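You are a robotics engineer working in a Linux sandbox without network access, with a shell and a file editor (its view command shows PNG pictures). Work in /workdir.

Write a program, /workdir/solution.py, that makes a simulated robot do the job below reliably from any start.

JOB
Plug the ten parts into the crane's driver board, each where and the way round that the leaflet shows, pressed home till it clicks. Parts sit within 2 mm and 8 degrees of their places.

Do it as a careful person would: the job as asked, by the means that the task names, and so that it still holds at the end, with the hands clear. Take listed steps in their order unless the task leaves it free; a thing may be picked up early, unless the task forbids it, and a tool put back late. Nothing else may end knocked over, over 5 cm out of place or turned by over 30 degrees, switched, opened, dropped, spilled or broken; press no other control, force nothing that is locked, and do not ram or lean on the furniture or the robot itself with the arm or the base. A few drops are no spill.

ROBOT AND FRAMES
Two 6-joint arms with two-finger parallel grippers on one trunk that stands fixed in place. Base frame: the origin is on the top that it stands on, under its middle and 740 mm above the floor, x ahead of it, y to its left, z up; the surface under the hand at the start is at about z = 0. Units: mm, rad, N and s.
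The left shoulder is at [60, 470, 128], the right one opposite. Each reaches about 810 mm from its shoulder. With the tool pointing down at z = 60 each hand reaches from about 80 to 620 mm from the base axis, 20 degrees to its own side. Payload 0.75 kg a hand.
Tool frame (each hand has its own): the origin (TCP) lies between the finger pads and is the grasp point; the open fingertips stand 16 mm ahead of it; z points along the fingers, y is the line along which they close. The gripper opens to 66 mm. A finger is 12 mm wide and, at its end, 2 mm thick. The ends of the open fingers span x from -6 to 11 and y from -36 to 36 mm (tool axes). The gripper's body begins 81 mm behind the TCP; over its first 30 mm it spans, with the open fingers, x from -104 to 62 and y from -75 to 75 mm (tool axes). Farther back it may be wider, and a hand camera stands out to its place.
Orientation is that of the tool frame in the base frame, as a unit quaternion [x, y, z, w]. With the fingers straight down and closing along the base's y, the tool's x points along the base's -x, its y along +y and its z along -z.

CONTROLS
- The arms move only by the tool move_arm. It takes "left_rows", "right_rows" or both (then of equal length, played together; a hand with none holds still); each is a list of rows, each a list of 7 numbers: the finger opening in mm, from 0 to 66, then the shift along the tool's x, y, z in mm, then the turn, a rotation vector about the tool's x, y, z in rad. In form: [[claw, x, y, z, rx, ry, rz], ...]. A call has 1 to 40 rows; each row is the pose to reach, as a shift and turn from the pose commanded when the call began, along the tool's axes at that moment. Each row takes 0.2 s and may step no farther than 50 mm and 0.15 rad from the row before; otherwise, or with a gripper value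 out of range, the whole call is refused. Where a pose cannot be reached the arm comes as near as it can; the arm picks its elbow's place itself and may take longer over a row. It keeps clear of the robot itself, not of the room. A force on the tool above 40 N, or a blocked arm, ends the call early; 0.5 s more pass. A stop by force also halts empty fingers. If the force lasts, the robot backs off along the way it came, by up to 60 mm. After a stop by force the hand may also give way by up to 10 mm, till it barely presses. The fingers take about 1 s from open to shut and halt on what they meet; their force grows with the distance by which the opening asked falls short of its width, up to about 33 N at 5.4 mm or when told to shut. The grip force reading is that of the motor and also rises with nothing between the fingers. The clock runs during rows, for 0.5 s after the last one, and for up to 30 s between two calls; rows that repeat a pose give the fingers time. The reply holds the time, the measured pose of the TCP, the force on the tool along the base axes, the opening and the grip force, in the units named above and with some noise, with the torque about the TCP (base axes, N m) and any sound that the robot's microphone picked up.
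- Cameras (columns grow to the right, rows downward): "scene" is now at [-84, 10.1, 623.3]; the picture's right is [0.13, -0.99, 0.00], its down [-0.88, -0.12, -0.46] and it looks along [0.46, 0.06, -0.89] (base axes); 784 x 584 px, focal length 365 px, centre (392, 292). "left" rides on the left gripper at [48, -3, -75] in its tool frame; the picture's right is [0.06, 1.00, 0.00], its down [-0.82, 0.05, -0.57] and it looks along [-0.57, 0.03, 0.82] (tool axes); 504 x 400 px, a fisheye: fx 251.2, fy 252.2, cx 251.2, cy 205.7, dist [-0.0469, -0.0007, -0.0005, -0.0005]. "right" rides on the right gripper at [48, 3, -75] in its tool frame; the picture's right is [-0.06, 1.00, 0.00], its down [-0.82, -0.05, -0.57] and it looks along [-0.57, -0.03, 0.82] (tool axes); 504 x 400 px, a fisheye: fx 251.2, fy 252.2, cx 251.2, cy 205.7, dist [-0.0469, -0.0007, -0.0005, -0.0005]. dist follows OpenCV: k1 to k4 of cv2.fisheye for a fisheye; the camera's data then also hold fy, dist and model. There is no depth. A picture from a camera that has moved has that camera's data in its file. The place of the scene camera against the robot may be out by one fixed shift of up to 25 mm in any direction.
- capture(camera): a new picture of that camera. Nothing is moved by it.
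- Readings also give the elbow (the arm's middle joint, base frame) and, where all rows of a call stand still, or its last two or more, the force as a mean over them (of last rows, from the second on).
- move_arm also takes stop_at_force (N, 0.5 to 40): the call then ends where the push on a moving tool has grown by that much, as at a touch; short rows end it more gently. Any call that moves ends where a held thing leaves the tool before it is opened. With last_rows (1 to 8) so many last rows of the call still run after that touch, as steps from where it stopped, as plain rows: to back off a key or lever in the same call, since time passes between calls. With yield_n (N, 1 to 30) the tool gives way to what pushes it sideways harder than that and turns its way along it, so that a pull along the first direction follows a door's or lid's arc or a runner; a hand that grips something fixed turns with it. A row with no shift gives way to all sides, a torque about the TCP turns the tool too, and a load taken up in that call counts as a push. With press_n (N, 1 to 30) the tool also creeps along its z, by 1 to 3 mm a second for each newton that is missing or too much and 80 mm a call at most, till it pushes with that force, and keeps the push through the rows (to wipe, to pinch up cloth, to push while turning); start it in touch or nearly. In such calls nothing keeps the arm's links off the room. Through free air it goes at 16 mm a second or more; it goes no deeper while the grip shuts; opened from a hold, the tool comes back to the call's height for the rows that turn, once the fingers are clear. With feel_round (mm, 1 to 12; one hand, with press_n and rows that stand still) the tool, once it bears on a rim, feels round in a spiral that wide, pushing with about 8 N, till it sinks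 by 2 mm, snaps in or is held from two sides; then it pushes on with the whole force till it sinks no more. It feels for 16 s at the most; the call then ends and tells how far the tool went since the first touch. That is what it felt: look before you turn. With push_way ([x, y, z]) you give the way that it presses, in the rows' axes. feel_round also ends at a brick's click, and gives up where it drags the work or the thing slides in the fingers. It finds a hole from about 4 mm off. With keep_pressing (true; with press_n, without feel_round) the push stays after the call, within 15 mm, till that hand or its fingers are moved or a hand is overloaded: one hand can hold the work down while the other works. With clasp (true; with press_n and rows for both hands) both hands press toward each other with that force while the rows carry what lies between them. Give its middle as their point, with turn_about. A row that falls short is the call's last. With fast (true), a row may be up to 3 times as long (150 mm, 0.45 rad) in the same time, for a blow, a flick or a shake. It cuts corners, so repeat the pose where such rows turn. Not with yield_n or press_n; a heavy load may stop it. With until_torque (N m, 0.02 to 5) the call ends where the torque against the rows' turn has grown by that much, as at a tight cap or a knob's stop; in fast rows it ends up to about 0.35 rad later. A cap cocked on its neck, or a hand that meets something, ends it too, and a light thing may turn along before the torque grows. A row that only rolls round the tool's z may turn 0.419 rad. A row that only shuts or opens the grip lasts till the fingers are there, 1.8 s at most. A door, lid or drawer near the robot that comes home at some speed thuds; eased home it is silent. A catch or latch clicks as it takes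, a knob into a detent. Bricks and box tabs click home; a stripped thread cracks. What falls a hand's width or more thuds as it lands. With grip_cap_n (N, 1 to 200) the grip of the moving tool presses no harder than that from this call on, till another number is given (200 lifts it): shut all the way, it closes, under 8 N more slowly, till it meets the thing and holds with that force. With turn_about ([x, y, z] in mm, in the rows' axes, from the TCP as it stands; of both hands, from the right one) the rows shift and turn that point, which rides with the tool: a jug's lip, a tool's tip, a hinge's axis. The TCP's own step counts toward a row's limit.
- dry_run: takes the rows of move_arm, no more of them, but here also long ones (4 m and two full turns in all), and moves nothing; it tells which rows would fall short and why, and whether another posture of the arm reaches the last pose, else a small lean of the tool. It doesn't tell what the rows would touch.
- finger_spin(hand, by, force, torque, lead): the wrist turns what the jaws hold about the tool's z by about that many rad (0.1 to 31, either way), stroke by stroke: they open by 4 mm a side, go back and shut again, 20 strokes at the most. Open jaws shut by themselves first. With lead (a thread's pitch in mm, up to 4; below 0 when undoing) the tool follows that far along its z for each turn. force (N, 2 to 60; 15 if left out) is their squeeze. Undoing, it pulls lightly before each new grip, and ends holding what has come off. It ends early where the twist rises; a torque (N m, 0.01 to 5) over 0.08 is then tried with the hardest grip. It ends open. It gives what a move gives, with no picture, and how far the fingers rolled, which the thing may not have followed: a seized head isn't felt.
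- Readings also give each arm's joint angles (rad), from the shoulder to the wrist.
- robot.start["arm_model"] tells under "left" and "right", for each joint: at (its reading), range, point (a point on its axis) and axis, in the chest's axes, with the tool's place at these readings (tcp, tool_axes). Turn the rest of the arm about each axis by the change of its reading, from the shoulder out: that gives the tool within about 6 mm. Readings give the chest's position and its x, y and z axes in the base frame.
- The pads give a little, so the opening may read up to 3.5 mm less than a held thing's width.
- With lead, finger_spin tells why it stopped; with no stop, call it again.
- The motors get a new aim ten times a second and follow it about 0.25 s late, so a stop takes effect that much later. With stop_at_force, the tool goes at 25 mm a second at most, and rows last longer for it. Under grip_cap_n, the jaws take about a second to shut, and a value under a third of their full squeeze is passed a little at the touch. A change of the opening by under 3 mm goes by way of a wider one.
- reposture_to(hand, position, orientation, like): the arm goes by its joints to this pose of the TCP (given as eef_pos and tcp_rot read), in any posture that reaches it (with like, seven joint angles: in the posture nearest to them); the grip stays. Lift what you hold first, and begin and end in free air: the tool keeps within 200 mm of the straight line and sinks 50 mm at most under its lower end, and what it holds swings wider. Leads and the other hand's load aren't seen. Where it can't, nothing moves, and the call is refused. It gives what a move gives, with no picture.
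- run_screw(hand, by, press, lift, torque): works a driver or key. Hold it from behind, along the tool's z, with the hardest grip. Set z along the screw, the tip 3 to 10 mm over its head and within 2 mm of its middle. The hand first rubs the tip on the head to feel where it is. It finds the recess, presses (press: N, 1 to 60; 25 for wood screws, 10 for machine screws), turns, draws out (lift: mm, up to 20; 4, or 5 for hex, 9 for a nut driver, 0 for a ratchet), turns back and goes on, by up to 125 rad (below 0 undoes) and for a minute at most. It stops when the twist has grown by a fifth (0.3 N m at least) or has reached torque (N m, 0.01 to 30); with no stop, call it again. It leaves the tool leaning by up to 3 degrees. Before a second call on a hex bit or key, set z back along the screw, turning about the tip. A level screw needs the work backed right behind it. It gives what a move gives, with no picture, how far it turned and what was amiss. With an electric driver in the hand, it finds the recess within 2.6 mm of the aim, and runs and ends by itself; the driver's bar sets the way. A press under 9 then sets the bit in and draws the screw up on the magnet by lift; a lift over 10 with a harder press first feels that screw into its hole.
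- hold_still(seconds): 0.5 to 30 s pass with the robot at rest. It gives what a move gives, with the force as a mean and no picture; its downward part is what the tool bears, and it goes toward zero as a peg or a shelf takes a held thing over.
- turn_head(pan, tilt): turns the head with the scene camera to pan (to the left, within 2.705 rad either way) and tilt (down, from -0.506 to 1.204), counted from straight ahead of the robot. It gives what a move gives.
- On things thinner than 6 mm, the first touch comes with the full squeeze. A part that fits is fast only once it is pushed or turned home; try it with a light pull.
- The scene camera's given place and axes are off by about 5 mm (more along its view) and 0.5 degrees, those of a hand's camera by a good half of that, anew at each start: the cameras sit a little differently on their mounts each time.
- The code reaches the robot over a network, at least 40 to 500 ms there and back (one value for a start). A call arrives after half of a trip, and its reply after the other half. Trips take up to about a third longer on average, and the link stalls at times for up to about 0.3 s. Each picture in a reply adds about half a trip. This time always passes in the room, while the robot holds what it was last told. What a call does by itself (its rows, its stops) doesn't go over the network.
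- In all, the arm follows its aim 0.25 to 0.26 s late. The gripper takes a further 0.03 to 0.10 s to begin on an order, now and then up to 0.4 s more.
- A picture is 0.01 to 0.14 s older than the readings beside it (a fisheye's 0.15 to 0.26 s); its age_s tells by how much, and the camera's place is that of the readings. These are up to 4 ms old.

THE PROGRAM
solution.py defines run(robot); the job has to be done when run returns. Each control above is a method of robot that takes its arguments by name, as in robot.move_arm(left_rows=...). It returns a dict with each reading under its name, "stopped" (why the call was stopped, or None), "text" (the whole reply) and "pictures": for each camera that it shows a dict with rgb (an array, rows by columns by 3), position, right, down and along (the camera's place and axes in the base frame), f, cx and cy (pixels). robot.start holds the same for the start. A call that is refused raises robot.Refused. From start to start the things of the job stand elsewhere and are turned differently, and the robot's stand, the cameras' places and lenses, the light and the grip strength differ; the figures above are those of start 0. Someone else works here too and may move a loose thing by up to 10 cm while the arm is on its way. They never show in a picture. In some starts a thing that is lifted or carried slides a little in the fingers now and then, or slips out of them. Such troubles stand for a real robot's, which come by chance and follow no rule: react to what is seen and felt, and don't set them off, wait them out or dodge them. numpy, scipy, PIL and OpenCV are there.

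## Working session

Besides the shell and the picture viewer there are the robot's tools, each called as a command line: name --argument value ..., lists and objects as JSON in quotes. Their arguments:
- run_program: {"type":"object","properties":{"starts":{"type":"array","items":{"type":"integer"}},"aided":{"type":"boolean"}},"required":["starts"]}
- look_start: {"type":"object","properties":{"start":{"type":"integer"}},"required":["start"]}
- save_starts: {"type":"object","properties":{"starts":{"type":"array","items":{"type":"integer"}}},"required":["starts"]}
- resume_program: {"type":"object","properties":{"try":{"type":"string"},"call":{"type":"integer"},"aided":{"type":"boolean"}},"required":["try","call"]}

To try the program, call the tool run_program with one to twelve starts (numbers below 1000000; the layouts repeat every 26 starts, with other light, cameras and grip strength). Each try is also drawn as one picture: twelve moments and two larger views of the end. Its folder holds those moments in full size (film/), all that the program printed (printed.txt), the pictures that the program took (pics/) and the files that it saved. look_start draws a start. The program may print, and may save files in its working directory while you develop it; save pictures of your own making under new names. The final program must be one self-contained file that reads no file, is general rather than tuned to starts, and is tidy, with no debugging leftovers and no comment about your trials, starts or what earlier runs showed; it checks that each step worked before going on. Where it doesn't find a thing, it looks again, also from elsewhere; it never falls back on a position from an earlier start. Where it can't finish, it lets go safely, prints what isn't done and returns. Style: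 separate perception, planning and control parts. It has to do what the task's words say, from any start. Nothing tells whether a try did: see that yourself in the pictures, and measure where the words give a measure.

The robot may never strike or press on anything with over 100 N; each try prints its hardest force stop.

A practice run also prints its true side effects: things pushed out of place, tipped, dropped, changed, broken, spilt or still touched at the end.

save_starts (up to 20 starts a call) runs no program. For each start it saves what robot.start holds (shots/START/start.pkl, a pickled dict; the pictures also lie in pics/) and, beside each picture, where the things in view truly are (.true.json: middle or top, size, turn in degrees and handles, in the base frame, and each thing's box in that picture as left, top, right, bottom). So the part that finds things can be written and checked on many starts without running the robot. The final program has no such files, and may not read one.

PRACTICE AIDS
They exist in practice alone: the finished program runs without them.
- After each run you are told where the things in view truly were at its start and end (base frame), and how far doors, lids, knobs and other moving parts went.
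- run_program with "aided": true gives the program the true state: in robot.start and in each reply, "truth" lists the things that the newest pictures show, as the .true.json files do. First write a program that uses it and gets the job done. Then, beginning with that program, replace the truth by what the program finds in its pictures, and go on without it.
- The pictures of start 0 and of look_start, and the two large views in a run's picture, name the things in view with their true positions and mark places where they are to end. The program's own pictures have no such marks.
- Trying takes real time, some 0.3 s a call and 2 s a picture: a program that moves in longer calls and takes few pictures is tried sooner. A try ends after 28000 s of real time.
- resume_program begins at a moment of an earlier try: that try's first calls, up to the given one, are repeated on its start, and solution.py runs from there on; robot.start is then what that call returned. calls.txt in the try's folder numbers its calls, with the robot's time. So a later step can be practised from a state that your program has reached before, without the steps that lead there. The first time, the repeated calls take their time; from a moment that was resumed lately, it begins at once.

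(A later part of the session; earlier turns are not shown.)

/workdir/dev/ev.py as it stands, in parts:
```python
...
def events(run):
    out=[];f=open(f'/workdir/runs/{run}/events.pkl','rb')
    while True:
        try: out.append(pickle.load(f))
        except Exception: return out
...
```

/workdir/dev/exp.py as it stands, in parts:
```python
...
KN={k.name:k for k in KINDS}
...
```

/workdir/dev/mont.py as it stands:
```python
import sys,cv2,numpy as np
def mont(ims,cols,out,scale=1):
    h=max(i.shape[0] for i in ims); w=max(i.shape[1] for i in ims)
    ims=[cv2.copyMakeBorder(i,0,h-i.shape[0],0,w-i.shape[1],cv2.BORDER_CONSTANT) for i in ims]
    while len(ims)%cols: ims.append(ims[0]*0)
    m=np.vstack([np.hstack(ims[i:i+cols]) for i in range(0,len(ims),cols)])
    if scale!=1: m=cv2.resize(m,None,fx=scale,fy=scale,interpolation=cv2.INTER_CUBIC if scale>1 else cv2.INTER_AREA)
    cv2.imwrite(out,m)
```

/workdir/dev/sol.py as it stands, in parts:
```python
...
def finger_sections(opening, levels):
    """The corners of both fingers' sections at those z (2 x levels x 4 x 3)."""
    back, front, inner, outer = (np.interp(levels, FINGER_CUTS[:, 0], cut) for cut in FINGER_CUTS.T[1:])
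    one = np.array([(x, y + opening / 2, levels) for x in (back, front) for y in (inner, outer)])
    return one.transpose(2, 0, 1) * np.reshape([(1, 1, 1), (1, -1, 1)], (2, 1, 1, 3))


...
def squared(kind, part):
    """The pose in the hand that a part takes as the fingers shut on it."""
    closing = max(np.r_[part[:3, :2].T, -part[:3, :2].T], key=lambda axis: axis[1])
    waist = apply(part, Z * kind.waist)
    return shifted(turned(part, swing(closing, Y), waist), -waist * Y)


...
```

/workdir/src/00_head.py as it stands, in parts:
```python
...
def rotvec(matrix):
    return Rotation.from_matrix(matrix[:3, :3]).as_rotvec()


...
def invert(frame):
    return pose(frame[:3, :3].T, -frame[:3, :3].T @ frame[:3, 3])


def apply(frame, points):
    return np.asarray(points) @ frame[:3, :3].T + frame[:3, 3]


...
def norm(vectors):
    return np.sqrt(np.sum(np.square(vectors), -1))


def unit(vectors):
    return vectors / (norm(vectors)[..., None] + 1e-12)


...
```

```bash
tail -n 50 /tmp/bash_jobs.1000/4d114e7bced1/stdout
```

```text
import glob
def sub(f,a,b,n=1):
    f=glob.glob(f'/workdir/src/{f}*')[0]; s=open(f).read(); assert a in s,(f,a); open(f,'w').write(s.replace(a,b) if n==0 else s.replace(a,b,n))
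def between(f,a,z,b):
    """replace from the start of a up to (not including) z; z=None: to the end"""
    f=glob.glob(f'/workdir/src/{f}*')[0]; s=open(f).read(); i=s.index(a); j=len(s) if z is None else s.index(z,i+1); open(f,'w').write(s[:i]+b+s[j:])
src/00_head.py:33:FIRST = operator.itemgetter(0)
src/24_parts.py:263:    found += [leaning(guess, guess, guess[2, :3]) for guess in kind.flipped(max(found, key=FIRST)[1])]
src/24_parts.py:264:    return sorted(found, key=lambda reading: -reading[0])
src/24_parts.py:330:    sure, held = max(readings, key=FIRST)
src/24_parts.py:334:                           key=FIRST)
src/30_room.py:71:    yield from (path for _, path in sorted(tight, key=FIRST))
src/30_room.py:108:    for _, tool in sorted(options, key=FIRST):
src/42_seek.py:72:        place = max(sightings, key=FIRST, default=(0, place))[1]
019_start29 566 plug-in r 2 d 0.0 a 0 sure 0.99>0.54 lead 0.06>0.06 tilt 61>61
019_start30 192 amplifier 2 d 0.0 a 0 sure 0.31>0.31 lead 0.29>0.26 tilt 83>83
019_start41 519 speed kno 2 d 0.0 a 0 sure 0.63>0.25 lead 0.11>0.11 tilt 90>90
019_start41 543 speed kno 2 d 0.0 a 0 sure 0.52>0.20 lead 0.01>0.01 tilt 65>65
019_start41 545 speed kno 3 d 0.0 a 0 sure 0.46>0.19 lead 0.10>0.10 tilt 111>111
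019_start41 572 speed kno 2 d 0.0 a 0 sure 0.58>0.21 lead 0.04>0.01 tilt 114>114
019_start41 574 speed kno 3 d 1.2 a 178 sure 0.57>0.20 lead 0.01>0.01 tilt 69>111
019_start41 576 speed kno 4 d 0.0 a 0 sure 0.48>0.20 lead 0.08>0.08 tilt 90>90
019_start42 152 amplifier 2 d 0.0 a 0 sure 0.31>0.31 lead 0.13>-4.06 tilt 162>162
019_start42 174 amplifier 2 d 0.0 a 0 sure 0.29>0.28 lead 0.05>-3.14 tilt 142>142
019_start42 176 amplifier 3 d 0.0 a 0 sure 0.16>0.16 lead 0.01>-5.33 tilt 175>175
019_start44 127 amplifier 2 d 0.0 a 0 sure 0.55>0.55 lead 0.01>0.01 tilt 180>180
019_start44 131 amplifier 3 d 0.0 a 0 sure 0.54>0.53 lead 0.01>0.01 tilt 180>180
019_start44 149 amplifier 4 d 0.0 a 0 sure 0.51>0.48 lead 0.01>0.01 tilt 180>180
019_start6 154 amplifier 2 d 0.0 a 0 sure 0.46>0.33 lead 0.31>0.31 tilt 0>0
020_start33 165 amplifier 2 d 0.0 a 0 sure 0.48>0.48 lead 0.01>0.01 tilt 180>180
020_start33 169 amplifier 3 d 0.0 a 0 sure 0.53>0.50 lead 0.00>0.00 tilt 180>180
020_start33 175 amplifier 4 d 0.0 a 0 sure 0.51>0.51 lead 0.00>0.00 tilt 180>180
020_start46 199 flat fuse 2 d 0.0 a 0 sure 0.44>0.44 lead 0.05>0.05 tilt 122>122
020_start46 201 flat fuse 3 d 0.0 a 0 sure 0.45>0.45 lead 0.05>0.05 tilt 123>123
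020_start46 203 flat fuse 4 d 0.0 a 0 sure 0.41>0.41 lead 0.03>0.03 tilt 51>51
020_start67 323 long term 2 d 2.7 a 172 sure 0.39>0.52 lead 0.14>0.16 tilt 159>14
455 time 1.8140808288867658 6.528608083724976
```

View /tmp/a.png

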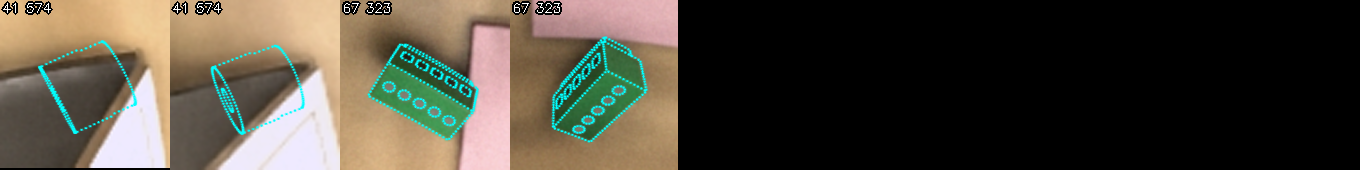

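```bash
cd /workdir && grep -n -B14 -A22 reposture runs/021_start112/calls.txt | cut -d- -f2- | tr '\n' ';' | cut -c1-1500; n=$(grep reposture runs/021_start112/calls.txt | head -1 | cut -d' ' -f1); cat > dev/pics.py <<'E'
import sys,cv2,glob,os
sys.path.insert(0,'/workdir/dev')
from mont import mont
run,a,b=sys.argv[1],int(sys.argv[2]),int(sys.argv[3]); ims=[]
for f in sorted(glob.glob(f'/workdir/runs/{run}/pics/*.png'),key=lambda f:int(os.path.basename(f).split('_')[0])):
    n=int(os.path.basename(f).split('_')[0])
    if a<=n<=b:
        i=cv2.imread(f)
        if 'scene' in f: i=i[100:500,140:644].copy()
        cv2.putText(i,os.path.basename(f),(5,20),0,0.6,(0,255,255),2); ims.append(i)
mont(ims[:12],4,'/tmp/a.png',0.7)
E
echo; echo $n; ls runs/021_start112/pics/*.png | xargs -n1 basename | awk -F_ -v n=$n '$1+0>n-40 && $1+0<n+70' | tr '\n' ' '; python3 dev/pics.py 021_start112 $((n-15)) $((n+50))
```

```text
283 372.0 s move_arm;284 372.1 s capture;285 373.9 s move_arm;286 374.0 s dry_run;287 379.8 s move_arm;288 379.9 s capture;289 381.2 s move_arm;290 382.2 s move_arm;291 383.0 s move_arm;292 383.9 s move_arm;293 385.1 s move_arm;294 386.1 s move_arm;295 387.1 s move_arm;296 388.7 s move_arm;297:297 389.5 s reposture_to;298 390.5 s move_arm;299 391.7 s move_arm;300 393.1 s move_arm;301 396.6 s move_arm;302 396.7 s capture;303 399.7 s move_arm;304 399.8 s capture;305 402.9 s move_arm;306 403.0 s capture;307 405.7 s move_arm;308 405.8 s capture;309 407.3 s move_arm;310 408.5 s move_arm;311 409.8 s move_arm;312 410.6 s move_arm;313 411.6 s move_arm;314 412.8 s move_arm;315 412.9 s capture;316 414.7 s move_arm;317 417.9 s move_arm;318 419.1 s move_arm;319 420.5 s move_arm;

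297
268_left.png 270_scene.png 272_right.png 274_right.png 278_right.png 286_right.png 302_left.png 306_left.png 311_left.png 318_left.png 323_left.png 337_scene.png 339_left.png 341_left.png 343_left.png 350_left.png 361_left.png 363_left.png 365_left.png 
```

View /tmp/a.png

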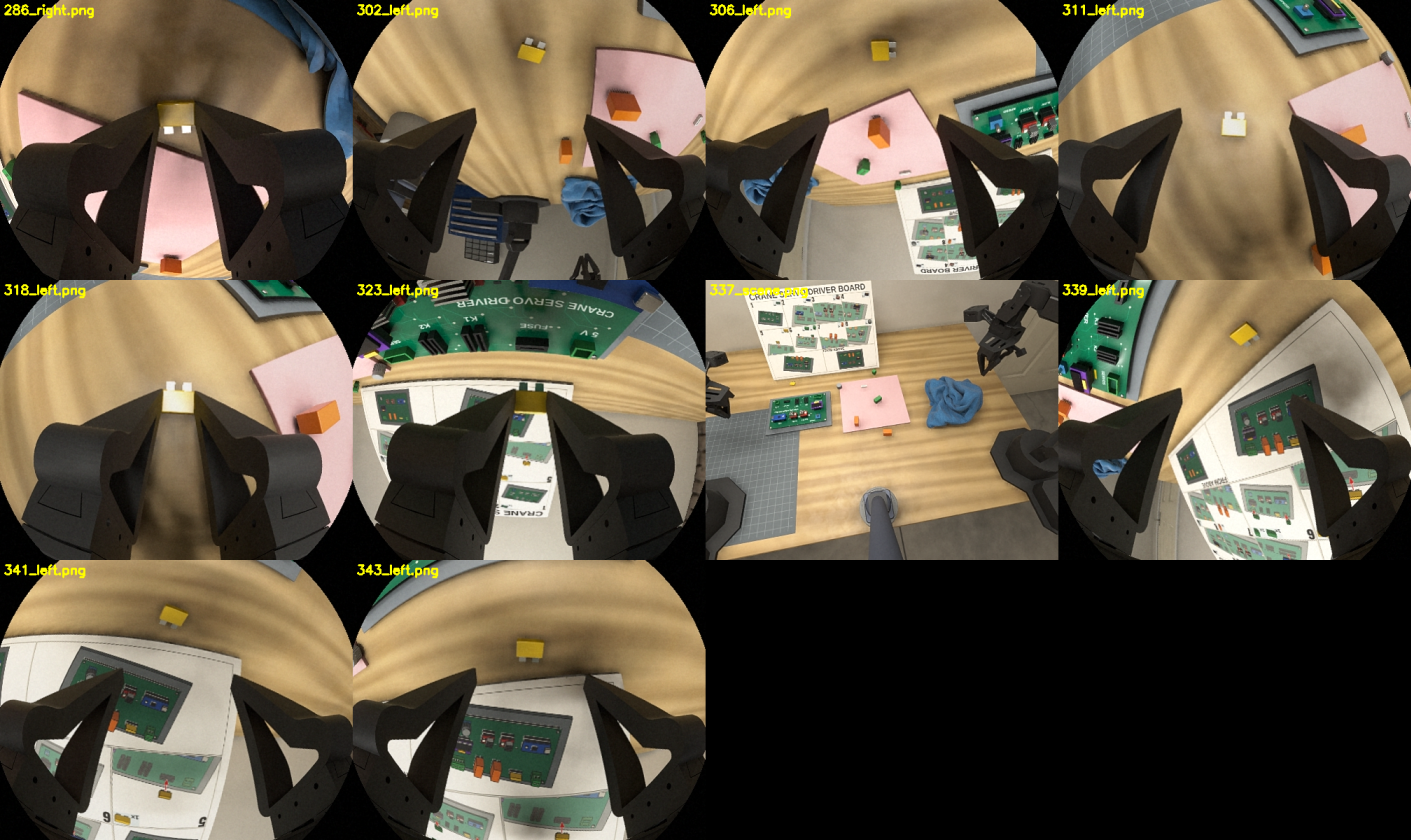

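```bash
cd /workdir && for r in runs/0{16,19,20}_*; do echo -n "${r#runs/}: "; awk '/===== FUSE/{f=1} /===== 5 V/{f=0} f' $r/trace.txt | grep -E "final|peck|  press|pressed|PRINT" | sed -E 's/^[0-9]+ [0-9]+s +//; s/plan left final \[[^]]*\] w/w/; s/along (\[[^]]*\]).*/\1/; s/peck \[[^]]*\]/P/; s/press ([0-9]+) (\[[^]]*\]) \[[^]]*\]/F\1\2/' | tr '\n' '|' | cut -c1-330; echo; done
```

```text
016_start11: w 19 [0.00 -0.71 -0.71]|P [0.08 0.16 -2.95] 0|F7[-1.98 0.88 -0.97] 1|

016_start13: w 19 [0.00 -0.71 -0.71]|P [0.50 -0.44 -2.64] 0|F7[-1.59 -0.96 -0.57] 1|

016_start15: w 19 [0.00 -0.71 -0.71]|P [1.25 -1.45 -0.12] 0|P [1.46 -1.58 0.10] 0|P [-0.48 -0.98 -4.1] 1|

016_start16: w 19 [0.00 -0.71 -0.71]|P [-0.00 -0.99 -3.9] 0|F7[-1.36 -0.43 -0.66] 1|

016_start17: w 19 [0.00 -0.71 -0.71]|P [-0.41 -0.58 -3.4] 0|F7[-1.63 -0.30 0.09] 1|

016_start18: w 19 [0.00 -0.71 -0.71]|w 19 [0.00 -0.71 -0.71]|P [0.69 -0.66 -0.86] 0|P [-0.59 -1.07 -0.36] 0|P [1.21 1.72 -0.74] 0|P [-0.36 1.12 -2.58] 0|F7[-1.83 1.53 0.88] 1|

016_start19: w 19 [0.00 -0.71 -0.71]|w 19 [0.00 -0.71 -0.71]|P [0.19 -1.61 -0.64] 0|P [-0.19 0.24 -3.3] 0|F7[-1.59 1.15 0.43] 1|

016_start20: PRINT FUSE: the flat fuse does not sit in the fingers as it should|w 19 [0.00 -0.71 -0.71]|P [-0.05 -0.16 -3.5] 0|F7[-0.19 -0.04 0.33] 1|

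016_start3: w 19 [0.00 -0.71 -0.71]|w 19 [0.00 -0.71 -0.71]|P [0.50 -0.52 -1.68] 0|P [-1.08 1.41 -2.79] 0|F7[-2.19 1.48 0.32] 1|

016_start4: w 19 [0.00 -0.71 -0.71]|w 19 [0.00 -0.71 -0.71]|P [-0.24 0.21 -5.6] 0|F7[-1.05 0.29 -0.72] 1|

019_start1: w 19 [-0.00 -0.64 -0.77]|P [-0.66 0.02 -3.6] 0|F7[-2.49 0.92 -0.87] 0|F12[-2.55 0.14 -1.89] 1|

019_start21: PRINT FUSE: the fingers do not get down beside the flat fuse|PRINT FUSE: the fingers do not get down beside the flat fuse|PRINT FUSE: the fingers do not get down beside the flat fuse|PRINT FUSE: the fingers do not get down beside the flat fuse|

019_start22: w 19 [-0.00 -0.77 -0.64]|P [-0.27 -0.55 -4.6] 0|F7[-0.28 0.24 0.34] 1|

019_start23: w 19 [-0.00 -0.64 -0.77]|P [-0.86 -0.46 -4.0] 0|F7[-2.09 0.25 -0.69] 1|

019_start24: w 19 [0.00 -0.77 -0.64]|PRINT FUSE: the flat fuse is no longer where it was seen|w 19 [0.00 -0.64 -0.77]|P [1.27 -0.64 -0.69] 0|P [0.12 0.41 -0.89] 0|P [-0.48 -0.46 -1.50] 0|P [0.28 -0.14 -0.66] 0|P [-1.01 0.24 -4.6] 0|F7[-1.55 0.45 0.22] 1|

019_start25: w 19 [-0.00 -0.64 -0.77]|P [0.80 -0.76 0.06] 0|P [-0.77 0.14 -2.83] 0|F7[-1.58 0.38 1.00] 1|

019_start29: w 19 [-0.00 -0.64 -0.77]|P [0.32 0.41 -4.0] 0|F7[0.06 0.47 0.27] 1|

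019_start30: w 19 [0.00 -0.64 -0.77]|PRINT FUSE: the flat fuse does not sit in the fingers as it should|w 19 [0.00 -0.77 -0.64]|P [1.20 -2.55 -0.41] 0|P [-0.84 -0.37 -2.92] 0|F7[-2.05 -0.20 0.76] 1|

019_start41: w 19 [0.00 -0.77 -0.64]|P [-0.15 -0.05 -3.6] 0|F7[-0.87 -0.34 0.10] 1|

019_start42: w 19 [0.00 -0.77 -0.64]|P [0.09 0.05 -4.1] 0|F7[-0.35 -0.16 0.81] 1|

019_start44: w 19 [-0.00 -0.77 -0.64]|P [1.21 -2.04 -1.99] 0|P [-1.10 0.80 -3.4] 0|F7[-1.62 1.19 -0.50] 1|

019_start6: w 19 [-0.00 -0.64 -0.77]|P [1.21 -1.18 -0.54] 0|P [-0.08 0.92 -0.50] 0|P [0.16 -2.54 -0.46] 0|P [-0.97 -0.19 -4.5] 0|F7[-1.81 0.33 0.61] 1|

020_start26: w 19 [0.00 -0.64 -0.77]|P [1.00 -1.93 -1.02] 0|P [0.11 0.88 -2.51] 0|F7[-1.73 1.37 1.20] 0|F12[-2.02 1.25 0.37] 1|

020_start28: w 19 [0.00 -0.64 -0.77]|P [1.35 -1.71 0.04] 0|P [0.54 0.03 -3.7] 0|F7[-0.24 -0.42 1.01] 1|

020_start31: w 19 [-0.00 -0.64 -0.77]|P [1.54 -0.07 -0.52] 0|P [-0.62 -1.46 -3.4] 0|F7[-1.35 -0.97 0.72] 1|

020_start33: w 19 [0.00 -0.64 -0.77]|P [-0.39 0.21 -2.83] 0|F7[-0.61 0.03 2.01] 1|

020_start34: w 19 [-0.00 -0.77 -0.64]|P [-0.74 0.11 -5.5] 0|F7[-0.39 -0.35 -0.53] 1|

020_start35: w 19 [-0.00 -0.77 -0.64]|P [0.01 -0.34 -4.0] 0|F7[-0.82 0.05 -0.07] 1|

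020_start36: w 19 [-0.00 -0.77 -0.64]|PRINT FUSE: the flat fuse is no longer where it was seen|w 19 [-0.00 -0.64 -0.77]|P [1.01 -0.70 0.84] 0|P [-1.20 -0.88 -2.93] 0|F7[-1.68 -1.05 1.62] 1|

020_start38: w 19 [-0.00 -0.77 -0.64]|P [0.42 -0.14 -5.3] 1|

020_start40: w 19 [0.00 -0.64 -0.77]|P [1.30 -1.18 -1.32] 0|P [1.21 -0.83 -1.31] 0|P [-1.40 0.88 -0.12] 0|P [0.08 0.21 -0.70] 0|P [-0.49 -0.38 -0.72] 0|P [1.45 -0.15 -0.27] 0|P [0.55 -0.64 -1.85] 0|P [-0.30 0.20 -4.0] 0|F7[-2.11 0.57 0.24] 1|

020_start46: w 19 [0.00 -0.77 -0.64]|P [-0.56 -0.38 -3.5] 0|F7[-1.86 0.27 -0.41] 0|F12[-2.39 -0.43 -1.38] 1|

020_start47: w 19 [0.00 -0.77 -0.64]|P [0.30 -0.63 -3.8] 0|F7[-0.46 -0.13 0.09] 1|

020_start67: w 19 [0.00 -0.64 -0.77]|P [1.02 -0.08 -1.90] 0|P [0.32 -0.39 -2.18] 0|P [1.14 1.04 -2.05] 0|P [-0.89 0.26 -5.5] 0|F7[-1.10 0.48 -0.66] 1|
```

```bash
cd /workdir && cat > solution.py <<'E'
def run(robot):
    s=robot.start
    print(s['left_eef_pos'],s['left_tcp_rot'],s['left_ft_force'],s['left_grip_width'],s['left_gripper_force'],[l for l in s['text'].split('\n') if 'heard' in l])
    robot.capture(camera='left')
E
```

```text
(no output)
```

resume_program --try "021_start112" --call 295

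```text
start 112: the program ran to its end; ended at 387 s after 1 calls; force stops 0; side effects: board fuse is still touched; picture: runs/023_start112/film.png
truly, at the start (base frame, mm): processor module middle [217.0, 30.0, 9.0], turned 166.0 degrees; amplifier module middle [376.0, 12.0, 18.0], turned -152.0 degrees; amplifier module middle [464.0, -205.0, 12.0], turned 90.0 degrees; display module middle [456.0, -114.0, 14.0], turned -67.0 degrees; plug-in relay middle [219.0, -64.0, 14.0], turned -9.0 degrees; plug-in relay middle [276.0, 30.0, 20.0], turned 83.0 degrees; flat fuse middle [359.0, -169.0, 3.0], turned 28.0 degrees; short terminal plug middle [495.0, -62.0, 11.0], turned 44.0 degrees; long terminal plug middle [355.0, -54.0, 17.0], turned 122.0 degrees; speed knob middle [446.0, 79.0, 14.0], turned 32.0 degrees; blue club t-shirt middle [305.0, -315.0, 31.0], its own corners (two of the hem, then the upper outer ends) [[301.0, -311.0, 31.0], [307.0, -329.0, 1.0], [326.0, -258.0, 1.0], [361.0, -409.0, 1.0]], the middle of its top edge [374.0, -319.0, 2.0], 19% lying open; socketed circuit board middle [360.0, 225.0, 17.0], turned -90.0 degrees; antistatic parts board middle [360.0, -35.0, 6.0], turned -90.0 degrees; leaflet middle [624.0, 122.0, 133.0], turned -91.0 degrees
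truly, at the end (base frame, mm): processor module middle [332.0, 286.0, 29.0], turned -90.0 degrees; amplifier module middle [332.0, 237.0, 32.0], turned -90.0 degrees; amplifier module middle [332.0, 203.0, 32.0], turned -90.0 degrees; display module middle [360.0, 159.0, 28.0], turned -90.0 degrees; plug-in relay middle [219.0, -64.0, 14.0], turned -9.0 degrees; plug-in relay middle [276.0, 30.0, 20.0], turned 83.0 degrees; flat fuse middle [405.0, 267.0, 29.0], turned 91.0 degrees; short terminal plug middle [495.0, -62.0, 11.0], turned 44.0 degrees; long terminal plug middle [355.0, -54.0, 17.0], turned 122.0 degrees; speed knob middle [446.0, 79.0, 14.0], turned 32.0 degrees; socketed circuit board middle [360.0, 225.0, 17.0], turned -90.0 degrees; blue club t-shirt middle [305.0, -315.0, 31.0], its own corners (two of the hem, then the upper outer ends) [[301.0, -311.0, 31.0], [307.0, -329.0, 1.0], [326.0, -258.0, 1.0], [361.0, -409.0, 1.0]], the middle of its top edge [374.0, -319.0, 2.0], 19% lying open; leaflet middle [624.0, 122.0, 133.0], turned -91.0 degrees; antistatic parts board middle [360.0, -35.0, 6.0], turned -90.0 degrees
[393.1, 261.8, 45.0] [0.016, 0.902, 0.005, 0.432] [1.0, 0.8, 9.0] 18.1 19.9 []
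```

resume_program --try "021_start112" --call 293

```text
start 112: the program ran to its end; ended at 385 s after 1 calls; force stops 0; side effects: board fuse is still touched; picture: runs/024_start112/film.png
truly, at the start (base frame, mm): processor module middle [217.0, 30.0, 9.0], turned 166.0 degrees; amplifier module middle [376.0, 12.0, 18.0], turned -152.0 degrees; amplifier module middle [464.0, -205.0, 12.0], turned 90.0 degrees; display module middle [456.0, -114.0, 14.0], turned -67.0 degrees; plug-in relay middle [219.0, -64.0, 14.0], turned -9.0 degrees; plug-in relay middle [276.0, 30.0, 20.0], turned 83.0 degrees; flat fuse middle [359.0, -169.0, 3.0], turned 28.0 degrees; short terminal plug middle [495.0, -62.0, 11.0], turned 44.0 degrees; long terminal plug middle [355.0, -54.0, 17.0], turned 122.0 degrees; speed knob middle [446.0, 79.0, 14.0], turned 32.0 degrees; blue club t-shirt middle [305.0, -315.0, 31.0], its own corners (two of the hem, then the upper outer ends) [[301.0, -311.0, 31.0], [307.0, -329.0, 1.0], [326.0, -258.0, 1.0], [361.0, -409.0, 1.0]], the middle of its top edge [374.0, -319.0, 2.0], 19% lying open; socketed circuit board middle [360.0, 225.0, 17.0], turned -90.0 degrees; antistatic parts board middle [360.0, -35.0, 6.0], turned -90.0 degrees; leaflet middle [624.0, 122.0, 133.0], turned -91.0 degrees
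truly, at the end (base frame, mm): processor module middle [332.0, 286.0, 29.0], turned -90.0 degrees; amplifier module middle [332.0, 237.0, 32.0], turned -90.0 degrees; amplifier module middle [332.0, 203.0, 32.0], turned -90.0 degrees; display module middle [360.0, 159.0, 28.0], turned -90.0 degrees; plug-in relay middle [219.0, -64.0, 14.0], turned -9.0 degrees; plug-in relay middle [276.0, 30.0, 20.0], turned 83.0 degrees; flat fuse middle [406.0, 268.0, 32.0], turned 90.0 degrees; short terminal plug middle [495.0, -62.0, 11.0], turned 44.0 degrees; long terminal plug middle [355.0, -54.0, 17.0], turned 122.0 degrees; speed knob middle [446.0, 79.0, 14.0], turned 32.0 degrees; socketed circuit board middle [360.0, 225.0, 17.0], turned -90.0 degrees; blue club t-shirt middle [305.0, -315.0, 31.0], its own corners (two of the hem, then the upper outer ends) [[301.0, -311.0, 31.0], [307.0, -329.0, 1.0], [326.0, -258.0, 1.0], [361.0, -409.0, 1.0]], the middle of its top edge [374.0, -319.0, 2.0], 19% lying open; leaflet middle [624.0, 122.0, 133.0], turned -91.0 degrees; antistatic parts board middle [360.0, -35.0, 6.0], turned -90.0 degrees
[394.6, 262.2, 49.1] [0.024, 0.9, 0.007, 0.436] [1.1, 1.7, 5.7] 17.9 19.8 []
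```

```bash
cd /workdir && cat > dev/bias.py <<'E'
from ev import *
import collections
np.set_printoptions(precision=2,suppress=True,linewidth=200); S=collections.defaultdict(list); F=[]
for r in sorted(glob.glob('/workdir/runs/'+sys.argv[1])):
    run=r.split('/')[-1]; E=events(run); H=[];P=[];R=[]
    for e in E:
        t=e['tag'].strip()
        if t=='at grasp': H=[];P=[];R=[];g=e
        if t=='held': H.append(e)
        if t=='peck': P.append(e)
        if t=='press': R.append(e)
        if t=='released' and H and P:
            k=KN[H[0]['kind']]; fin=R[-1]['a'][1] if R else P[-1]['a'][1]+[0,0,6]
            u=unit(np.cross(P[-1]['tool'][:3,1],Z)); w=np.cross(Z,u)
            S[k.name].append([*fin,fin@u,fin@w,*P[-1]['a'][1][:2],P[-1]['a'][1]@u,len(P)])
            if k is FUSE:
                c=finger_sections(19,[15.8]).reshape(-1,3)
                def low(T):
                    y=apply(invert(T),c)[:,1]*np.sign(T[2,1]); return y.max()
                row=[low(squared(k,H[0]['expected'])),low(H[0]['part']),low(H[-1]['part']),apply(invert(H[-1]['part']),FINGER_TIP)[2],rotvec(H[-1]['part']@invert(H[0]['expected']))[1]/DEG,g['a'][1],P[-1]['a'][1][0],fin[0],fin[2],len(P)]
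                F.append(row); print(run,np.array(row))
for k in S: print(k[:9],len(S[k]),np.mean(S[k],0),np.std(S[k],0))
F=np.array(F); print(F.mean(0),F.std(0)); print(np.corrcoef(F.T)[7])
E
./py dev/bias.py '0[12][690]_*'
```

```text
016_start11 [ 1.71  2.1   2.27 11.07 -0.51  0.4   0.08 -1.98 -0.97  1.  ]
016_start13 [ 1.65  2.11  2.42 10.45 -0.44  0.91  0.5  -1.59 -0.57  1.  ]
016_start15 [ 1.97  1.94  2.02  9.35  0.06  0.38 -0.48 -0.48  1.85  3.  ]
016_start16 [ 1.78  2.16  2.45 11.17 -1.38  0.43 -0.   -1.36 -0.66  1.  ]
016_start17 [ 1.55  1.56  1.71 10.35 -0.52  0.57 -0.41 -1.63  0.09  1.  ]
016_start18 [ 2.22  1.95  1.95  9.42 -0.13  0.44 -0.36 -1.83  0.88  4.  ]
016_start19 [ 1.76  1.88  1.99  8.97 -0.35  0.56 -0.19 -1.59  0.43  2.  ]
016_start20 [ 1.38  1.24  1.33  8.23 -0.76  0.78 -0.05 -0.19  0.33  1.  ]
016_start3 [ 0.4   0.74  0.89  9.77 -0.33  0.92 -1.08 -2.19  0.32  2.  ]
016_start4 [ 1.77  1.81  1.94  9.23 -0.4   1.08 -0.24 -1.05 -0.72  1.  ]
019_start1 [ 2.03  2.18  2.34 10.34 -0.46  0.13 -0.66 -2.55 -1.89  1.  ]
019_start22 [ 1.71  1.79  1.78 10.95 -0.24  1.21 -0.27 -0.28  0.34  1.  ]
019_start23 [ 1.81  2.56  2.79 10.48  0.57  0.42 -0.86 -2.09 -0.69  1.  ]
019_start24 [ 1.97  2.05  2.13 11.38 -0.63  0.12 -1.01 -1.55  0.22  5.  ]
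019_start25 [ 2.36  2.33  2.38 10.18 -0.47 -0.3  -0.77 -1.58  1.    2.  ]
019_start29 [ 1.86  1.62  1.67  8.62 -0.91  0.49  0.32  0.06  0.27  1.  ]
019_start30 [ 1.28  1.26  1.19  8.28 -0.09  1.21 -0.84 -2.05  0.76  2.  ]
019_start41 [ 2.66  2.7   2.65  9.16 -0.09 -0.52 -0.15 -0.87  0.1   1.  ]
019_start42 [ 1.76  1.78  1.76 10.27 -0.14  0.45  0.09 -0.35  0.81  1.  ]
019_start44 [ 1.76  1.73  1.79  9.62 -0.79  0.48 -1.1  -1.62 -0.5   2.  ]
019_start6 [ 1.52  1.73  1.77 10.16 -0.88  0.53 -0.97 -1.81  0.61  4.  ]
020_start26 [ 1.29  1.39  1.39  8.02 -1.08  0.97  0.11 -2.02  0.37  2.  ]
020_start28 [ 1.9   1.6   1.59  8.08 -0.84  0.23  0.54 -0.24  1.01  2.  ]
020_start31 [ 2.    2.07  2.13  9.89 -0.56  0.23 -0.62 -1.35  0.72  2.  ]
020_start33 [ 2.13  1.7   1.85 10.36 -1.23 -0.1  -0.39 -0.61  2.01  1.  ]
020_start34 [ 2.52  2.57  2.63 10.57  0.05 -0.34 -0.74 -0.39 -0.53  1.  ]
020_start35 [ 2.65  2.69  2.7  11.06 -0.13 -0.3   0.01 -0.82 -0.07  1.  ]
020_start36 [ 2.6   2.5   2.49  9.99 -0.85 -0.69 -1.2  -1.68  1.62  2.  ]
020_start38 [ 2.63  2.64  2.58  9.46 -0.12 -0.39  0.42  0.42  0.72  1.  ]
020_start40 [ 2.24  2.66  2.73 10.08 -0.38  0.01 -0.3  -2.11  0.24  8.  ]
020_start46 [ 1.33  1.57  1.67 12.36  0.34  0.63 -0.56 -2.39 -1.38  1.  ]
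020_start47 [ 2.36  2.37  2.36 10.94 -0.1  -0.18  0.3  -0.46  0.09  1.  ]
020_start67 [ 2.32  2.12  2.21  8.99 -0.45 -0.24 -0.89 -1.1  -0.66  4.  ]
processor 33 [-0.22 -0.29 -0.18  0.26 -0.13  0.04 -0.32  0.26  1.67] [0.47 0.64 0.48 0.65 0.5  0.46 0.6  0.62 1.45]
amplifier 66 [-0.08 -0.15  0.07  0.09  0.01  0.02 -0.15  0.14  1.52] [0.64 0.53 0.7  0.54 0.65 0.55 0.49 0.51 1.23]
display m 34 [-0.04 -0.05 -0.43  0.05 -0.07 -0.04 -0.11  0.08  1.44] [0.46 0.51 0.41 0.44 0.53 0.51 0.53 0.51 0.77]
flat fuse 33 [-1.25  0.13  0.19  0.96 -0.19 -0.36 -0.06  0.28  1.94] [0.77 0.68 0.86 1.11 0.67 0.49 0.6  0.54 1.52]
short ter 33 [-0.16 -0.11  0.7  -0.02 -0.03 -0.11 -0.13 -0.01  1.58] [0.38 0.32 0.47 0.38 0.37 0.41 0.37 0.42 1.18]
long term 34 [-0.03  0.04  0.72 -0.06 -0.05 -0.12  0.23 -0.21  3.82] [0.56 0.54 0.44 0.52 0.57 0.48 0.54 0.56 4.14]
plug-in r 67 [-0.13 -0.02  0.16 -0.11 -0.04 -0.17  0.01 -0.13  1.88] [0.27 0.34 0.35 0.35 0.26 0.38 0.39 0.38 1.43]
speed kno 32 [-0.47  0.33  0.63 -0.52 -0.24 -0.32  0.23 -0.36  1.97] [0.44 0.49 0.75 0.51 0.41 0.42 0.38 0.46 1.29]
[ 1.91  1.97  2.05  9.92 -0.43  0.32 -0.36 -1.25  0.19  1.94] [0.48 0.47 0.47 1.02 0.42 0.5  0.49 0.77 0.86 1.52]
[ 0.39  0.13  0.06 -0.23 -0.05 -0.23  0.52  1.    0.38 -0.3 ]
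```

```bash
cd /workdir && for r in runs/0{16,19,20}_*; do echo -n "${r#runs/}: "; awk '/=====/{if(s)printf "%s:%d ",s,n; s=$4;n=0} / peck /{n++} END{print s":"n}' $r/trace.txt; done | grep -E ":([7-9]|[1-9][0-9])( |$)"
```

```text
019_start21: CPU:1 SLEW:1 HOIST:1 display:1 FUSE:0 5:1 SERVOS:13 K1:2 K2:5 SPEED:1
019_start22: CPU:1 SLEW:1 HOIST:1 display:3 FUSE:1 5:1 SERVOS:2 K1:1 K2:9 SPEED:1
019_start24: CPU:7 SLEW:1 HOIST:2 display:2 FUSE:5 5:3 SERVOS:5 K1:2 K2:1 SPEED:1
020_start26: CPU:7 SLEW:4 HOIST:4 display:2 FUSE:2 5:5 SERVOS:2 K1:1 K2:1 SPEED:2
020_start31: CPU:1 SLEW:1 HOIST:8 display:2 FUSE:2 5:1 SERVOS:9 K1:2 K2:1 SPEED:1
020_start35: CPU:2 SLEW:1 HOIST:1 display:1 FUSE:1 5:3 SERVOS:18 K1:7 K2:1 SPEED:3
020_start40: CPU:1 SLEW:1 HOIST:1 display:1 FUSE:8 5:2 SERVOS:16 K1:3 K2:1 SPEED:2
020_start46: CPU:1 SLEW:1 HOIST:1 display:4 FUSE:1 5:2 SERVOS:1 K1:2 K2:1 SPEED:7
```

```bash
cd /workdir && for r in 019_start21 020_start35 020_start40; do echo == $r; awk '/===== SERVOS/{f=1} /===== K1/{f=0} f' runs/$r/trace.txt | awk '/final/{g=1} g' | grep -E "final|held|board|peck|press|seat" | sed -E 's/^[0-9]+ [0-9]+s +//' | cut -c1-90 | paste -sd'|' | sed 's/peck //g'; awk '/===== SERVOS/{f=1} /===== K1/{f=0} f' runs/$r/trace.txt | grep -B1 " peck " | grep lower | sed -E 's/.*\] \[([^]]*)\] \[[^]]*\] \[[^]]*\]$/\1/' | paste -sd'|'; done
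```

```text
== 019_start21
plan left final [0.00 -0.00 1.00] w 14 along [0.00 -0.00 -1.00] [0.00 0.00 -1.00]|held 13.0 [-0.51 0.22 -0.04]|held 13.0 [0.08 0.12 0.00]|board 11 [0.28 -0.12 0.56]|[0.00 0.00] [-0.37 -0.18 -0.75] 0|[0.15 0.30] [0.95 -1.31 1.14] 0|[0.15 0.30] [-0.02 1.34 -0.09] 0|[0.30 0.15] [0.47 -0.38 -0.12] 0|[0.15 0.45] [-0.68 1.96 -0.57] 0|[0.15 0.45] [1.44 -1.04 0.14] 0|[0.15 0.45] [-1.97 2.05 -0.18] 0|[0.15 0.45] [0.58 -0.19 -2.42] 0|held 13.0 [0.04 -0.06 -0.00]|board 11 [0.14 0.15 -0.07]|[0.00 0.45] [0.78 -1.31 0.56] 0|[0.00 0.45] [0.45 -0.16 -0.28] 0|[-0.15 0.60] [0.24 -0.15 0.42] 0|[-0.15 0.60] [0.10 0.75 -0.36] 0|[-0.30 -0.90] [-0.32 -0.47 -3.2] 0|press 7 [-0.04 -0.73 0.47] [0.05 0.26 0.06] 1|seat [0.05 -0.37 3.4] 2.62 0.96 0.96
-0.12 0.06 0.25|-0.28 -0.43 -0.07|0.36 -0.09 -0.16|0.04 -0.26 -0.15|0.61 -0.01 0.08|-0.11 -0.42 0.17|0.68 0.40 0.14|0.20 -0.26 -0.14|-0.59 -0.23 -0.11|-0.20 0.02 -0.21|-0.19 0.02 0.19|0.05 0.10 0.03|-0.03 0.18 0.05
== 020_start35
plan left final [-0.00 -0.00 1.00] w 14 along [-0.00 0.00 -1.00] [0.00 0.00 -1.00]|held 12.9 [-0.06 0.43 0.04]|held 12.9 [0.09 0.06 0.02]|board 11 [0.04 0.14 0.18]|[0.00 0.00] [1.17 -1.06 2.20] 0|[0.00 0.00] [1.02 -0.44 4.4] 0|[0.00 0.00] [0.22 -0.75 4.0] 0|[0.00 0.30] [0.36 -0.14 5.7] 0|[-0.15 0.45] [-0.58 0.80 5.4] 0|[-0.30 0.00] [1.32 -1.16 7.7] 0|[-0.30 0.00] [-0.15 0.16 6.6] 0|[0.30 0.75] [0.35 0.26 6.8] 0|held 12.9 [0.02 0.02 -0.01]|board 13 [0.08 0.02 -0.33]|[-0.60 -0.45] [0.29 -1.73 0.05] 0|[-0.60 -0.45] [0.07 -1.78 -0.02] 0|[-0.60 -0.45] [0.78 -1.46 1.52] 0|[-0.60 -0.45] [0.57 -2.27 2.72] 0|[-0.60 -0.45] [1.25 -1.73 4.6] 0|[-0.60 -0.45] [1.30 -2.44 5.8] 0|[-0.60 -0.45] [-2.95 2.25 2.47] 0|[-0.60 -0.45] [-0.72 -0.55 3.9] 0|held 12.9 [0.01 0.03 -0.00]|board 12 [-0.10 0.10 0.17]|[0.15 1.05] [0.12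 0.94 -0.24] 0|[-0.60 0.00] [0.47 0.64 -4.2] 0|press 7 [0.63 0.33 0.88] [-0.22 0.64 -0.31] 1|seat [0.03 -0.10 1.36] 0.36 1.02 1.02
-0.34 -0.50 -0.04|-0.51 -0.66 -0.05|-0.59 -0.42 -0.04|-0.50 -0.50 -0.03|-0.43 -0.42 0.04|-1.00 -0.99 0.03|-0.51 -0.50 0.05|-0.51 -0.50 0.05|-0.57 -0.26 0.03|-0.65 -0.50 -0.31|-0.82 -0.83 0.00|-1.31 -1.15 -0.02|-1.15 -1.31 -0.01|-1.14 -1.15 0.01|0.16 0.14 0.14|-0.49 -0.51 0.20|0.02 0.22 -0.21|-0.14 0.55 -0.22
== 020_start40
plan left final [-0.00 -0.00 1.00] w 14 along [-0.00 -0.00 -1.00] [0.00 0.00 -1.00]|held 12.9 [-0.42 0.11 0.06]|held 12.9 [0.06 0.06 0.00]|board 12 [0.14 0.08 -0.26]|[0.00 0.00] [1.85 -0.35 -0.04] 0|[0.00 0.00] [0.35 -0.31 -0.58] 0|[-0.15 0.30] [-0.58 -0.01 -0.47] 0|[0.15 0.60] [2.06 1.13 0.12] 0|[0.15 0.60] [-0.49 1.93 -0.02] 0|[0.15 0.60] [-0.19 -0.06 0.06] 0|[0.15 0.75] [-0.04 0.16 -0.22] 0|[0.15 0.90] [-0.79 1.34 0.12] 0|held 12.9 [-0.01 0.02 -0.00]|board 11 [-0.02 -0.25 0.02]|[0.30 0.75] [0.39 0.20 -0.45] 0|[-0.15 -0.90] [-0.83 -0.05 -0.47] 0|[0.00 -1.05] [1.37 -1.60 0.28] 0|[0.00 -1.05] [-0.02 -1.89 0.60] 0|[0.00 -0.90] [0.23 -1.43 -0.21] 0|[0.15 0.90] [-0.20 1.48 0.22] 0|[0.30 0.90] [-0.41 0.97 0.11] 0|[-0.30 -0.90] [-0.08 -0.65 -3.8] 0|press 7 [-0.35 -0.27 0.66] [-0.42 0.17 0.15] 1|seat [0.05 -0.15 2.02] 1.18 1.02 1.02
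-0.43 -0.75 -0.11|-0.34 -0.51 -0.11|-0.11 -0.44 0.06|0.04 -0.92 -0.03|-0.16 -0.19 -0.02|-0.57 -0.26 0.14|-0.49 -0.34 0.06|-0.26 -0.43 0.05|-0.43 -0.32 0.09|-0.76 -0.31 0.08|-1.25 -0.77 -0.17|-1.31 -0.37 0.00|-0.99 -0.22 0.01|-0.33 -0.08 -0.07|-0.34 -0.08 0.01|-0.58 0.01 0.16
```

```bash
cd /workdir && for r in 020_start35 019_start21; do echo == $r; awk '/===== SERVOS/{f=1} /===== K1/{f=0} f' runs/$r/trace.txt | awk '/ board /{g=1} g' | grep -E "lower|glide" | sed -E 's/^([0-9]+) [0-9]+s +/\1 /; s/\.00? / /g; s/\.00?\]/]/g' | cut -c1-130; done
```

```text
== 020_start35
412 glide [0.29 -1.43 0.03] [-0.32 -0.18 -0.43] [-0 -20 12 1 -11 -0]
413 lower 6 [-2.07 2.35 4.7] [0.15 0.15 -0.17] [-0 -22 12 1 -19 -2] [-1 32 -13 2 24 -2]
414 lower 4 [1.64 -2.97 5.7] [-1.08 -0.74 0.04] [-0 -20 12 3 -11 -2] [-0 14 -7 0 -5 0]
415 lower 2 [1.80 -2.21 5.3] [-0.92 -0.91 0.11] [-0 -16 12 3 -4 -1] [0 20 -10 -1 5 2]
416 lower -3.5 [1.17 -1.06 2.20] [-0.34 -0.50 -0.04] [-0 -16 12 2 1 -1] [0 24 -5 -1 -11 -0]
417 lower -3.5 [1.02 -0.44 4.4] [-0.51 -0.66 -0.05] [-0 -16 12 1 4 -1] [-0 35 -12 -0 -0 -1]
418 lower -3.5 [0.22 -0.75 4] [-0.59 -0.42 -0.04] [-0 -16 12 2 6 -2] [-1 30 -12 1 -8 -0]
419 lower -3.5 [0.36 -0.44 5.7] [-0.50 -0.50 -0.03] [-0 -16 12 2 7 -2] [-1 33 -12 -0 -10 -0]
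420 lower -3.5 [-0.43 0.35 5.4] [-0.43 -0.42 0.04] [-0 -16 12 2 6 -2] [-1 36 -19 -0 -3 1]
421 lower -3.5 [1.62 -1.16 7.7] [-1 -0.99 0.03] [-0 -16 12 1 11 -1] [-1 36 -18 -1 -10 1]
422 lower -3.5 [0.15 0.16 6.6] [-0.51 -0.50 0.05] [-0 -16 12 0 11 -0] [-0 33 -14 -1 -15 1]
423 lower -3.5 [0.05 -0.49 6.8] [-0.51 -0.50 0.05] [-0 -16 12 1 13 0] [-1 34 -12 2 -13 -1]
426 glide [-1.24 1.56 4.6] [-0.39 -0.11 -0.02] [-1 -12 12 1 -7 -0]
427 lower 6 [-0.56 0.74 7] [-0.40 -0.11 0.08] [-1 -11 12 1 -10 1] [-1 22 -2 -0 6 1]
428 lower 4 [-0.62 0.83 4] [-0.24 0.06 0.07] [-1 -11 12 1 -13 2] [-1 16 -1 0 -5 0]
429 lower 2 [-0.30 0.21 2.34] [-0.32 -0.02 0.06] [-1 -10 12 1 -15 2] [-1 17 -3 -1 -2 1]
430 lower -3.5 [0.89 -1.28 0.05] [-0.57 -0.26 0.03] [-1 -10 12 2 -10 3] [-0 22 -2 -1 -4 1]
431 lower -3.5 [0.67 -1.33 -0.02] [-0.65 -0.50 -0.31] [-1 -10 12 3 -6 -1] [1 26 -9 -3 4 0]
432 lower -3.5 [1.38 -1.01 1.52] [-0.82 -0.83 0] [-1 -10 12 2 -1 -1] [0 28 -15 0 2 -0]
433 lower -3.5 [1.17 -1.82 2.72] [-1.31 -1.15 -0.02] [-1 -10 12 3 5 -1] [1 34 -26 -2 7 1]
434 lower -3.5 [1.85 -1.28 4.6] [-1.15 -1.31 -0.01] [-1 -10 12 1 12 -1] [1 29 -23 -1 -10 0]
435 lower -3.5 [1.90 -1.99 5.8] [-1.14 -1.15 0.01] [-1 -10 12 0 20 -1] [1 28 -13 -0 -16 0]
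436 lower -3.5 [-2.35 2.70 2.47] [0.16 0.14 0.14] [-1 -11 12 0 10 1] [0 27 -13 1 -14 0]
437 lower -3.5 [-0.12 -0.10 3.9] [-0.49 -0.51 0.20] [-1 -11 12 1 10 3] [1 28 -10 -2 -12 2]
440 glide [-2.48 2.23 -1.39] [0.17 -0.12 0.07] [1 -13 5 -1 -5 7]
441 glide [-0.80 -0.18 1.17] [-0.64 -0.44 -0.03] [1 -9 1 0 -3 6]
442 lower 6 [1.05 -1.86 12.4] [-1.04 -0.84 -0.04] [1 -2 1 1 -0 6] [2 18 -4 1 -6 -1]
443 lower 4 [1.46 -1.06 7.8] [-0.64 -0.60 -0.05] [1 3 1 -0 3 6] [1 17 -1 1 -4 -1]
444 lower 2 [-0.53 1.15 -0.02] [0.17 0.22 -0.05] [1 1 1 -1 0 5] [1 16 -4 0 -1 -1]
445 lower -3.5 [-0.03 -0.11 -0.24] [0.02 0.22 -0.21] [1 1 1 -1 1 3] [1 19 2 -0 -12 -1]
446 lower -3.5 [1.07 0.64 -4.2] [-0.14 0.55 -0.22] [1 1 1 -5 1 1] [-2 15 2 4 -1 -5]
== 019_start21
516 glide [0.80 0.27 2.92] [-0.38 -0.49 -0.09] [-1 0 -2 2 -6 -3]
517 lower 6 [-0.93 1.48 4] [0.03 -0.10 -0.09] [-1 -2 -2 1 -10 -4] [1 25 -8 -2 15 1]
518 lower 4 [1.54 -1.83 3.4] [-0.77 -0.60 -0.07] [-1 -3 -2 1 -3 -5] [-0 14 -6 1 -1 -1]
519 lower 2 [1.63 -2.02 3.2] [-0.76 -0.60 0.25] [-1 -2 -2 1 4 -2] [0 16 -5 -0 -0 2]
520 lower -3.5 [-0.37 -0.18 -0.75] [-0.12 0.06 0.25] [-1 -2 -2 2 4 1] [0 21 -5 1 -5 1]
521 lower -3.5 [0.80 -1.61 1.14] [-0.28 -0.43 -0.07] [-1 -1 -2 3 9 -0] [1 23 -1 -3 -7 2]
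522 lower -3.5 [-0.17 1.04 -0.09] [0.36 -0.09 -0.16] [-1 -2 -2 2 6 -2] [1 23 -3 1 -5 -2]
523 lower -3.5 [0.17 -0.53 -0.12] [0.04 -0.26 -0.15] [-1 -2 -2 2 8 -4] [2 21 -1 -2 -7 0]
524 lower -3.5 [-0.83 1.51 -0.57] [0.61 -0.01 0.08] [-1 -2 -2 1 3 -3] [2 23 -3 -1 -6 1]
525 lower -3.5 [1.29 -1.49 0.14] [-0.11 -0.42 0.17] [-1 -2 -2 1 8 -1] [1 20 2 1 -7 0]
526 lower -3.5 [-2.12 1.60 -0.18] [0.68 0.40 0.14] [-1 -2 -2 3 1 1] [1 23 0 0 -8 1]
527 lower -3.5 [0.17 -0.32 -1] [0.28 -0.17 -0.16] [-1 -2 -2 3 2 -1] [2 20 1 -1 -5 -0]
528 lower -6 [0.43 -0.64 -2.42] [0.20 -0.26 -0.14] [-1 -2 -2 4 4 -3] [2 24 -2 -0 -2 -1]
531 glide [-0.17 1.41 -1.52] [0.13 -0.12 0.12] [-0 -13 0 2 -5 -3]
532 lower 6 [0.05 1.24 8.6] [-0.03 -0.13 0.14] [-0 -10 0 -0 -9 -1] [1 21 5 1 1 -0]
533 lower 4 [1.24 -1.78 8.3] [-0.83 -0.47 0.17] [-0 -5 0 0 -5 1] [1 20 3 0 2 1]
534 lower 2 [-0.21 0.04 2.53] [-0.27 0.10 0.18] [-0 -4 0 0 -6 3] [0 19 -2 2 2 -0]
535 lower -3.5 [0.78 -1.76 0.56] [-0.59 -0.23 -0.11] [-0 -4 0 2 -1 1] [2 24 -4 -2 -1 1]
536 lower -3.5 [0.45 -0.61 -0.28] [-0.20 0.02 -0.21] [-0 -4 0 2 2 -1] [1 20 0 1 -8 -2]
537 lower -3.5 [0.39 -0.75 0.42] [-0.19 0.02 0.19] [-0 -4 0 2 4 1] [1 23 1 -1 -5 2]
538 lower -3.5 [0.25 0.15 -0.36] [0.05 0.10 0.03] [-0 -4 0 2 4 2] [1 22 1 0 -5 -0]
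539 lower -3.5 [-0.19 0.70 -1.26] [-0.11 0.10 0.04] [-0 -4 0 1 2 2] [2 21 -2 -4 -3 2]
540 lower -6 [-0.02 0.43 -3.2] [-0.03 0.18 0.05] [-0 -4 0 -0 1 3] [2 20 1 -0 -8 0]
```

```bash
cd /workdir && cat > dev/creep.py <<'E'
from ev import *
np.set_printoptions(precision=2,suppress=True,linewidth=200); rows=[]; first=[]; pk=[]
for r in sorted(glob.glob('/workdir/runs/'+sys.argv[1])):
    run=r.split('/')[-1]; prev=None; i=0
    for e in events(run):
        t=e['tag'].strip()
        if t=='glide': prev=None; i=0; first.append(e['a'][2])
        if t=='lower':
            h,off,rv,b,d=e['a']; raw=b+d; i+=1
            if prev is not None and e['n']==prev[0]+1: rows.append([h,i,*prev[1],*(prev[1]-raw)])
            pk.append([h,i,*off,*b,*raw])
            prev=(e['n'],raw)
R=np.array(rows); P=np.array(pk)
for j in (0,2):
    x,y=R[:,2+j],R[:,8+j]; print('J',j+1,'raw',x.mean(),x.std(),'move',y.mean(),y.std(),'fit',np.polyfit(x,y,1))
    for lo in range(-16,17,4):
        m=(x>=lo)&(x<lo+4)
        if m.sum()>5: print('   ',lo,m.sum(),y[m].mean().round(2),y[m].std().round(2),'| hop',y[m&(R[:,1]>4)].std().round(2))
print('bias at glide',np.mean(first,0),np.std(first,0))
for h in (6,4,2):
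    m=P[:,0]==h; print(h,m.sum(),'off',P[m,2:5].mean(0),P[m,2:5].std(0),'bias',P[m,5:11].mean(0),P[m,5:11].std(0),'raw',P[m,11:].mean(0),P[m,11:].std(0))
m=P[:,0]==-3.5; print('pecks',m.sum(),'above',[(z,(P[m,4]>z).sum()) for z in (.5,1,1.5,2,3)],'xy',np.percentile(norm(P[m,2:4]),[25,50,75,90]))
E
./py dev/creep.py '0[12][690]_*' 2>/dev/null
```

```text
J 1 raw 0.1413562559694365 1.899348723173837 move 0.00795924864692773 1.0056828368887243 fit [ 0.21 -0.02]
    -8 31 -1.32 1.51 | hop 3.5
    -4 1088 -0.37 0.97 | hop 1.19
    0 1920 0.19 0.9 | hop 1.12
    4 102 1.06 1.14 | hop 1.33
J 3 raw 0.6899076727156956 4.536384797811896 move 0.3874562241324419 2.2466123476970474 fit [0.18 0.26]
    -16 33 -1.61 3.4 | hop 0.5
    -12 78 -2.13 3.42 | hop 2.86
    -8 223 -0.72 2.51 | hop 1.83
    -4 727 -0.13 2.08 | hop 2.13
    0 1253 0.56 1.88 | hop 1.79
    4 683 1.2 1.82 | hop 2.06
    8 119 1.61 2.47 | hop 2.06
    12 13 2.0 3.09 | hop nan
bias at glide [ 0.23 -2.74 -0.3   0.09 -1.71 -0.26] [1.82 4.1  4.92 3.52 4.16 3.45]
6 536 off [-0.36  0.19  5.9 ] [0.79 0.98 1.36] bias [ 0.26 -4.26  0.31 -0.32 -3.88 -0.34] [2.   4.04 4.53 4.59 4.96 4.85] raw [ 0.12 14.86  1.4  -0.61 -0.95  0.05] [2.26 4.03 4.75 4.02 3.81 4.19]
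4 347 off [ 0.34 -0.3   4.1 ] [0.78 0.75 0.99] bias [ 0.55 -5.71  1.38 -0.6  -3.44 -0.06] [2.23 3.29 4.08 4.76 3.92 5.3 ] raw [ 0.23 10.59  2.28 -0.65 -4.97  0.09] [2.07 3.6  3.87 4.66 4.5  5.38]
2 347 off [ 0.6  -0.58  2.65] [0.73 0.71 0.94] bias [ 0.55 -4.66  1.38 -0.77 -1.49  0.27] [2.23 3.2  4.08 4.28 3.81 4.81] raw [ 0.16 12.19  1.8  -0.66 -2.47  0.29] [1.95 3.4  3.42 4.61 4.48 5.12]
pecks 639 above [(0.5, np.int64(24)), (1, np.int64(15)), (1.5, np.int64(14)), (2, np.int64(13)), (3, np.int64(10))] xy [0.53 0.86 1.28 1.83]
```

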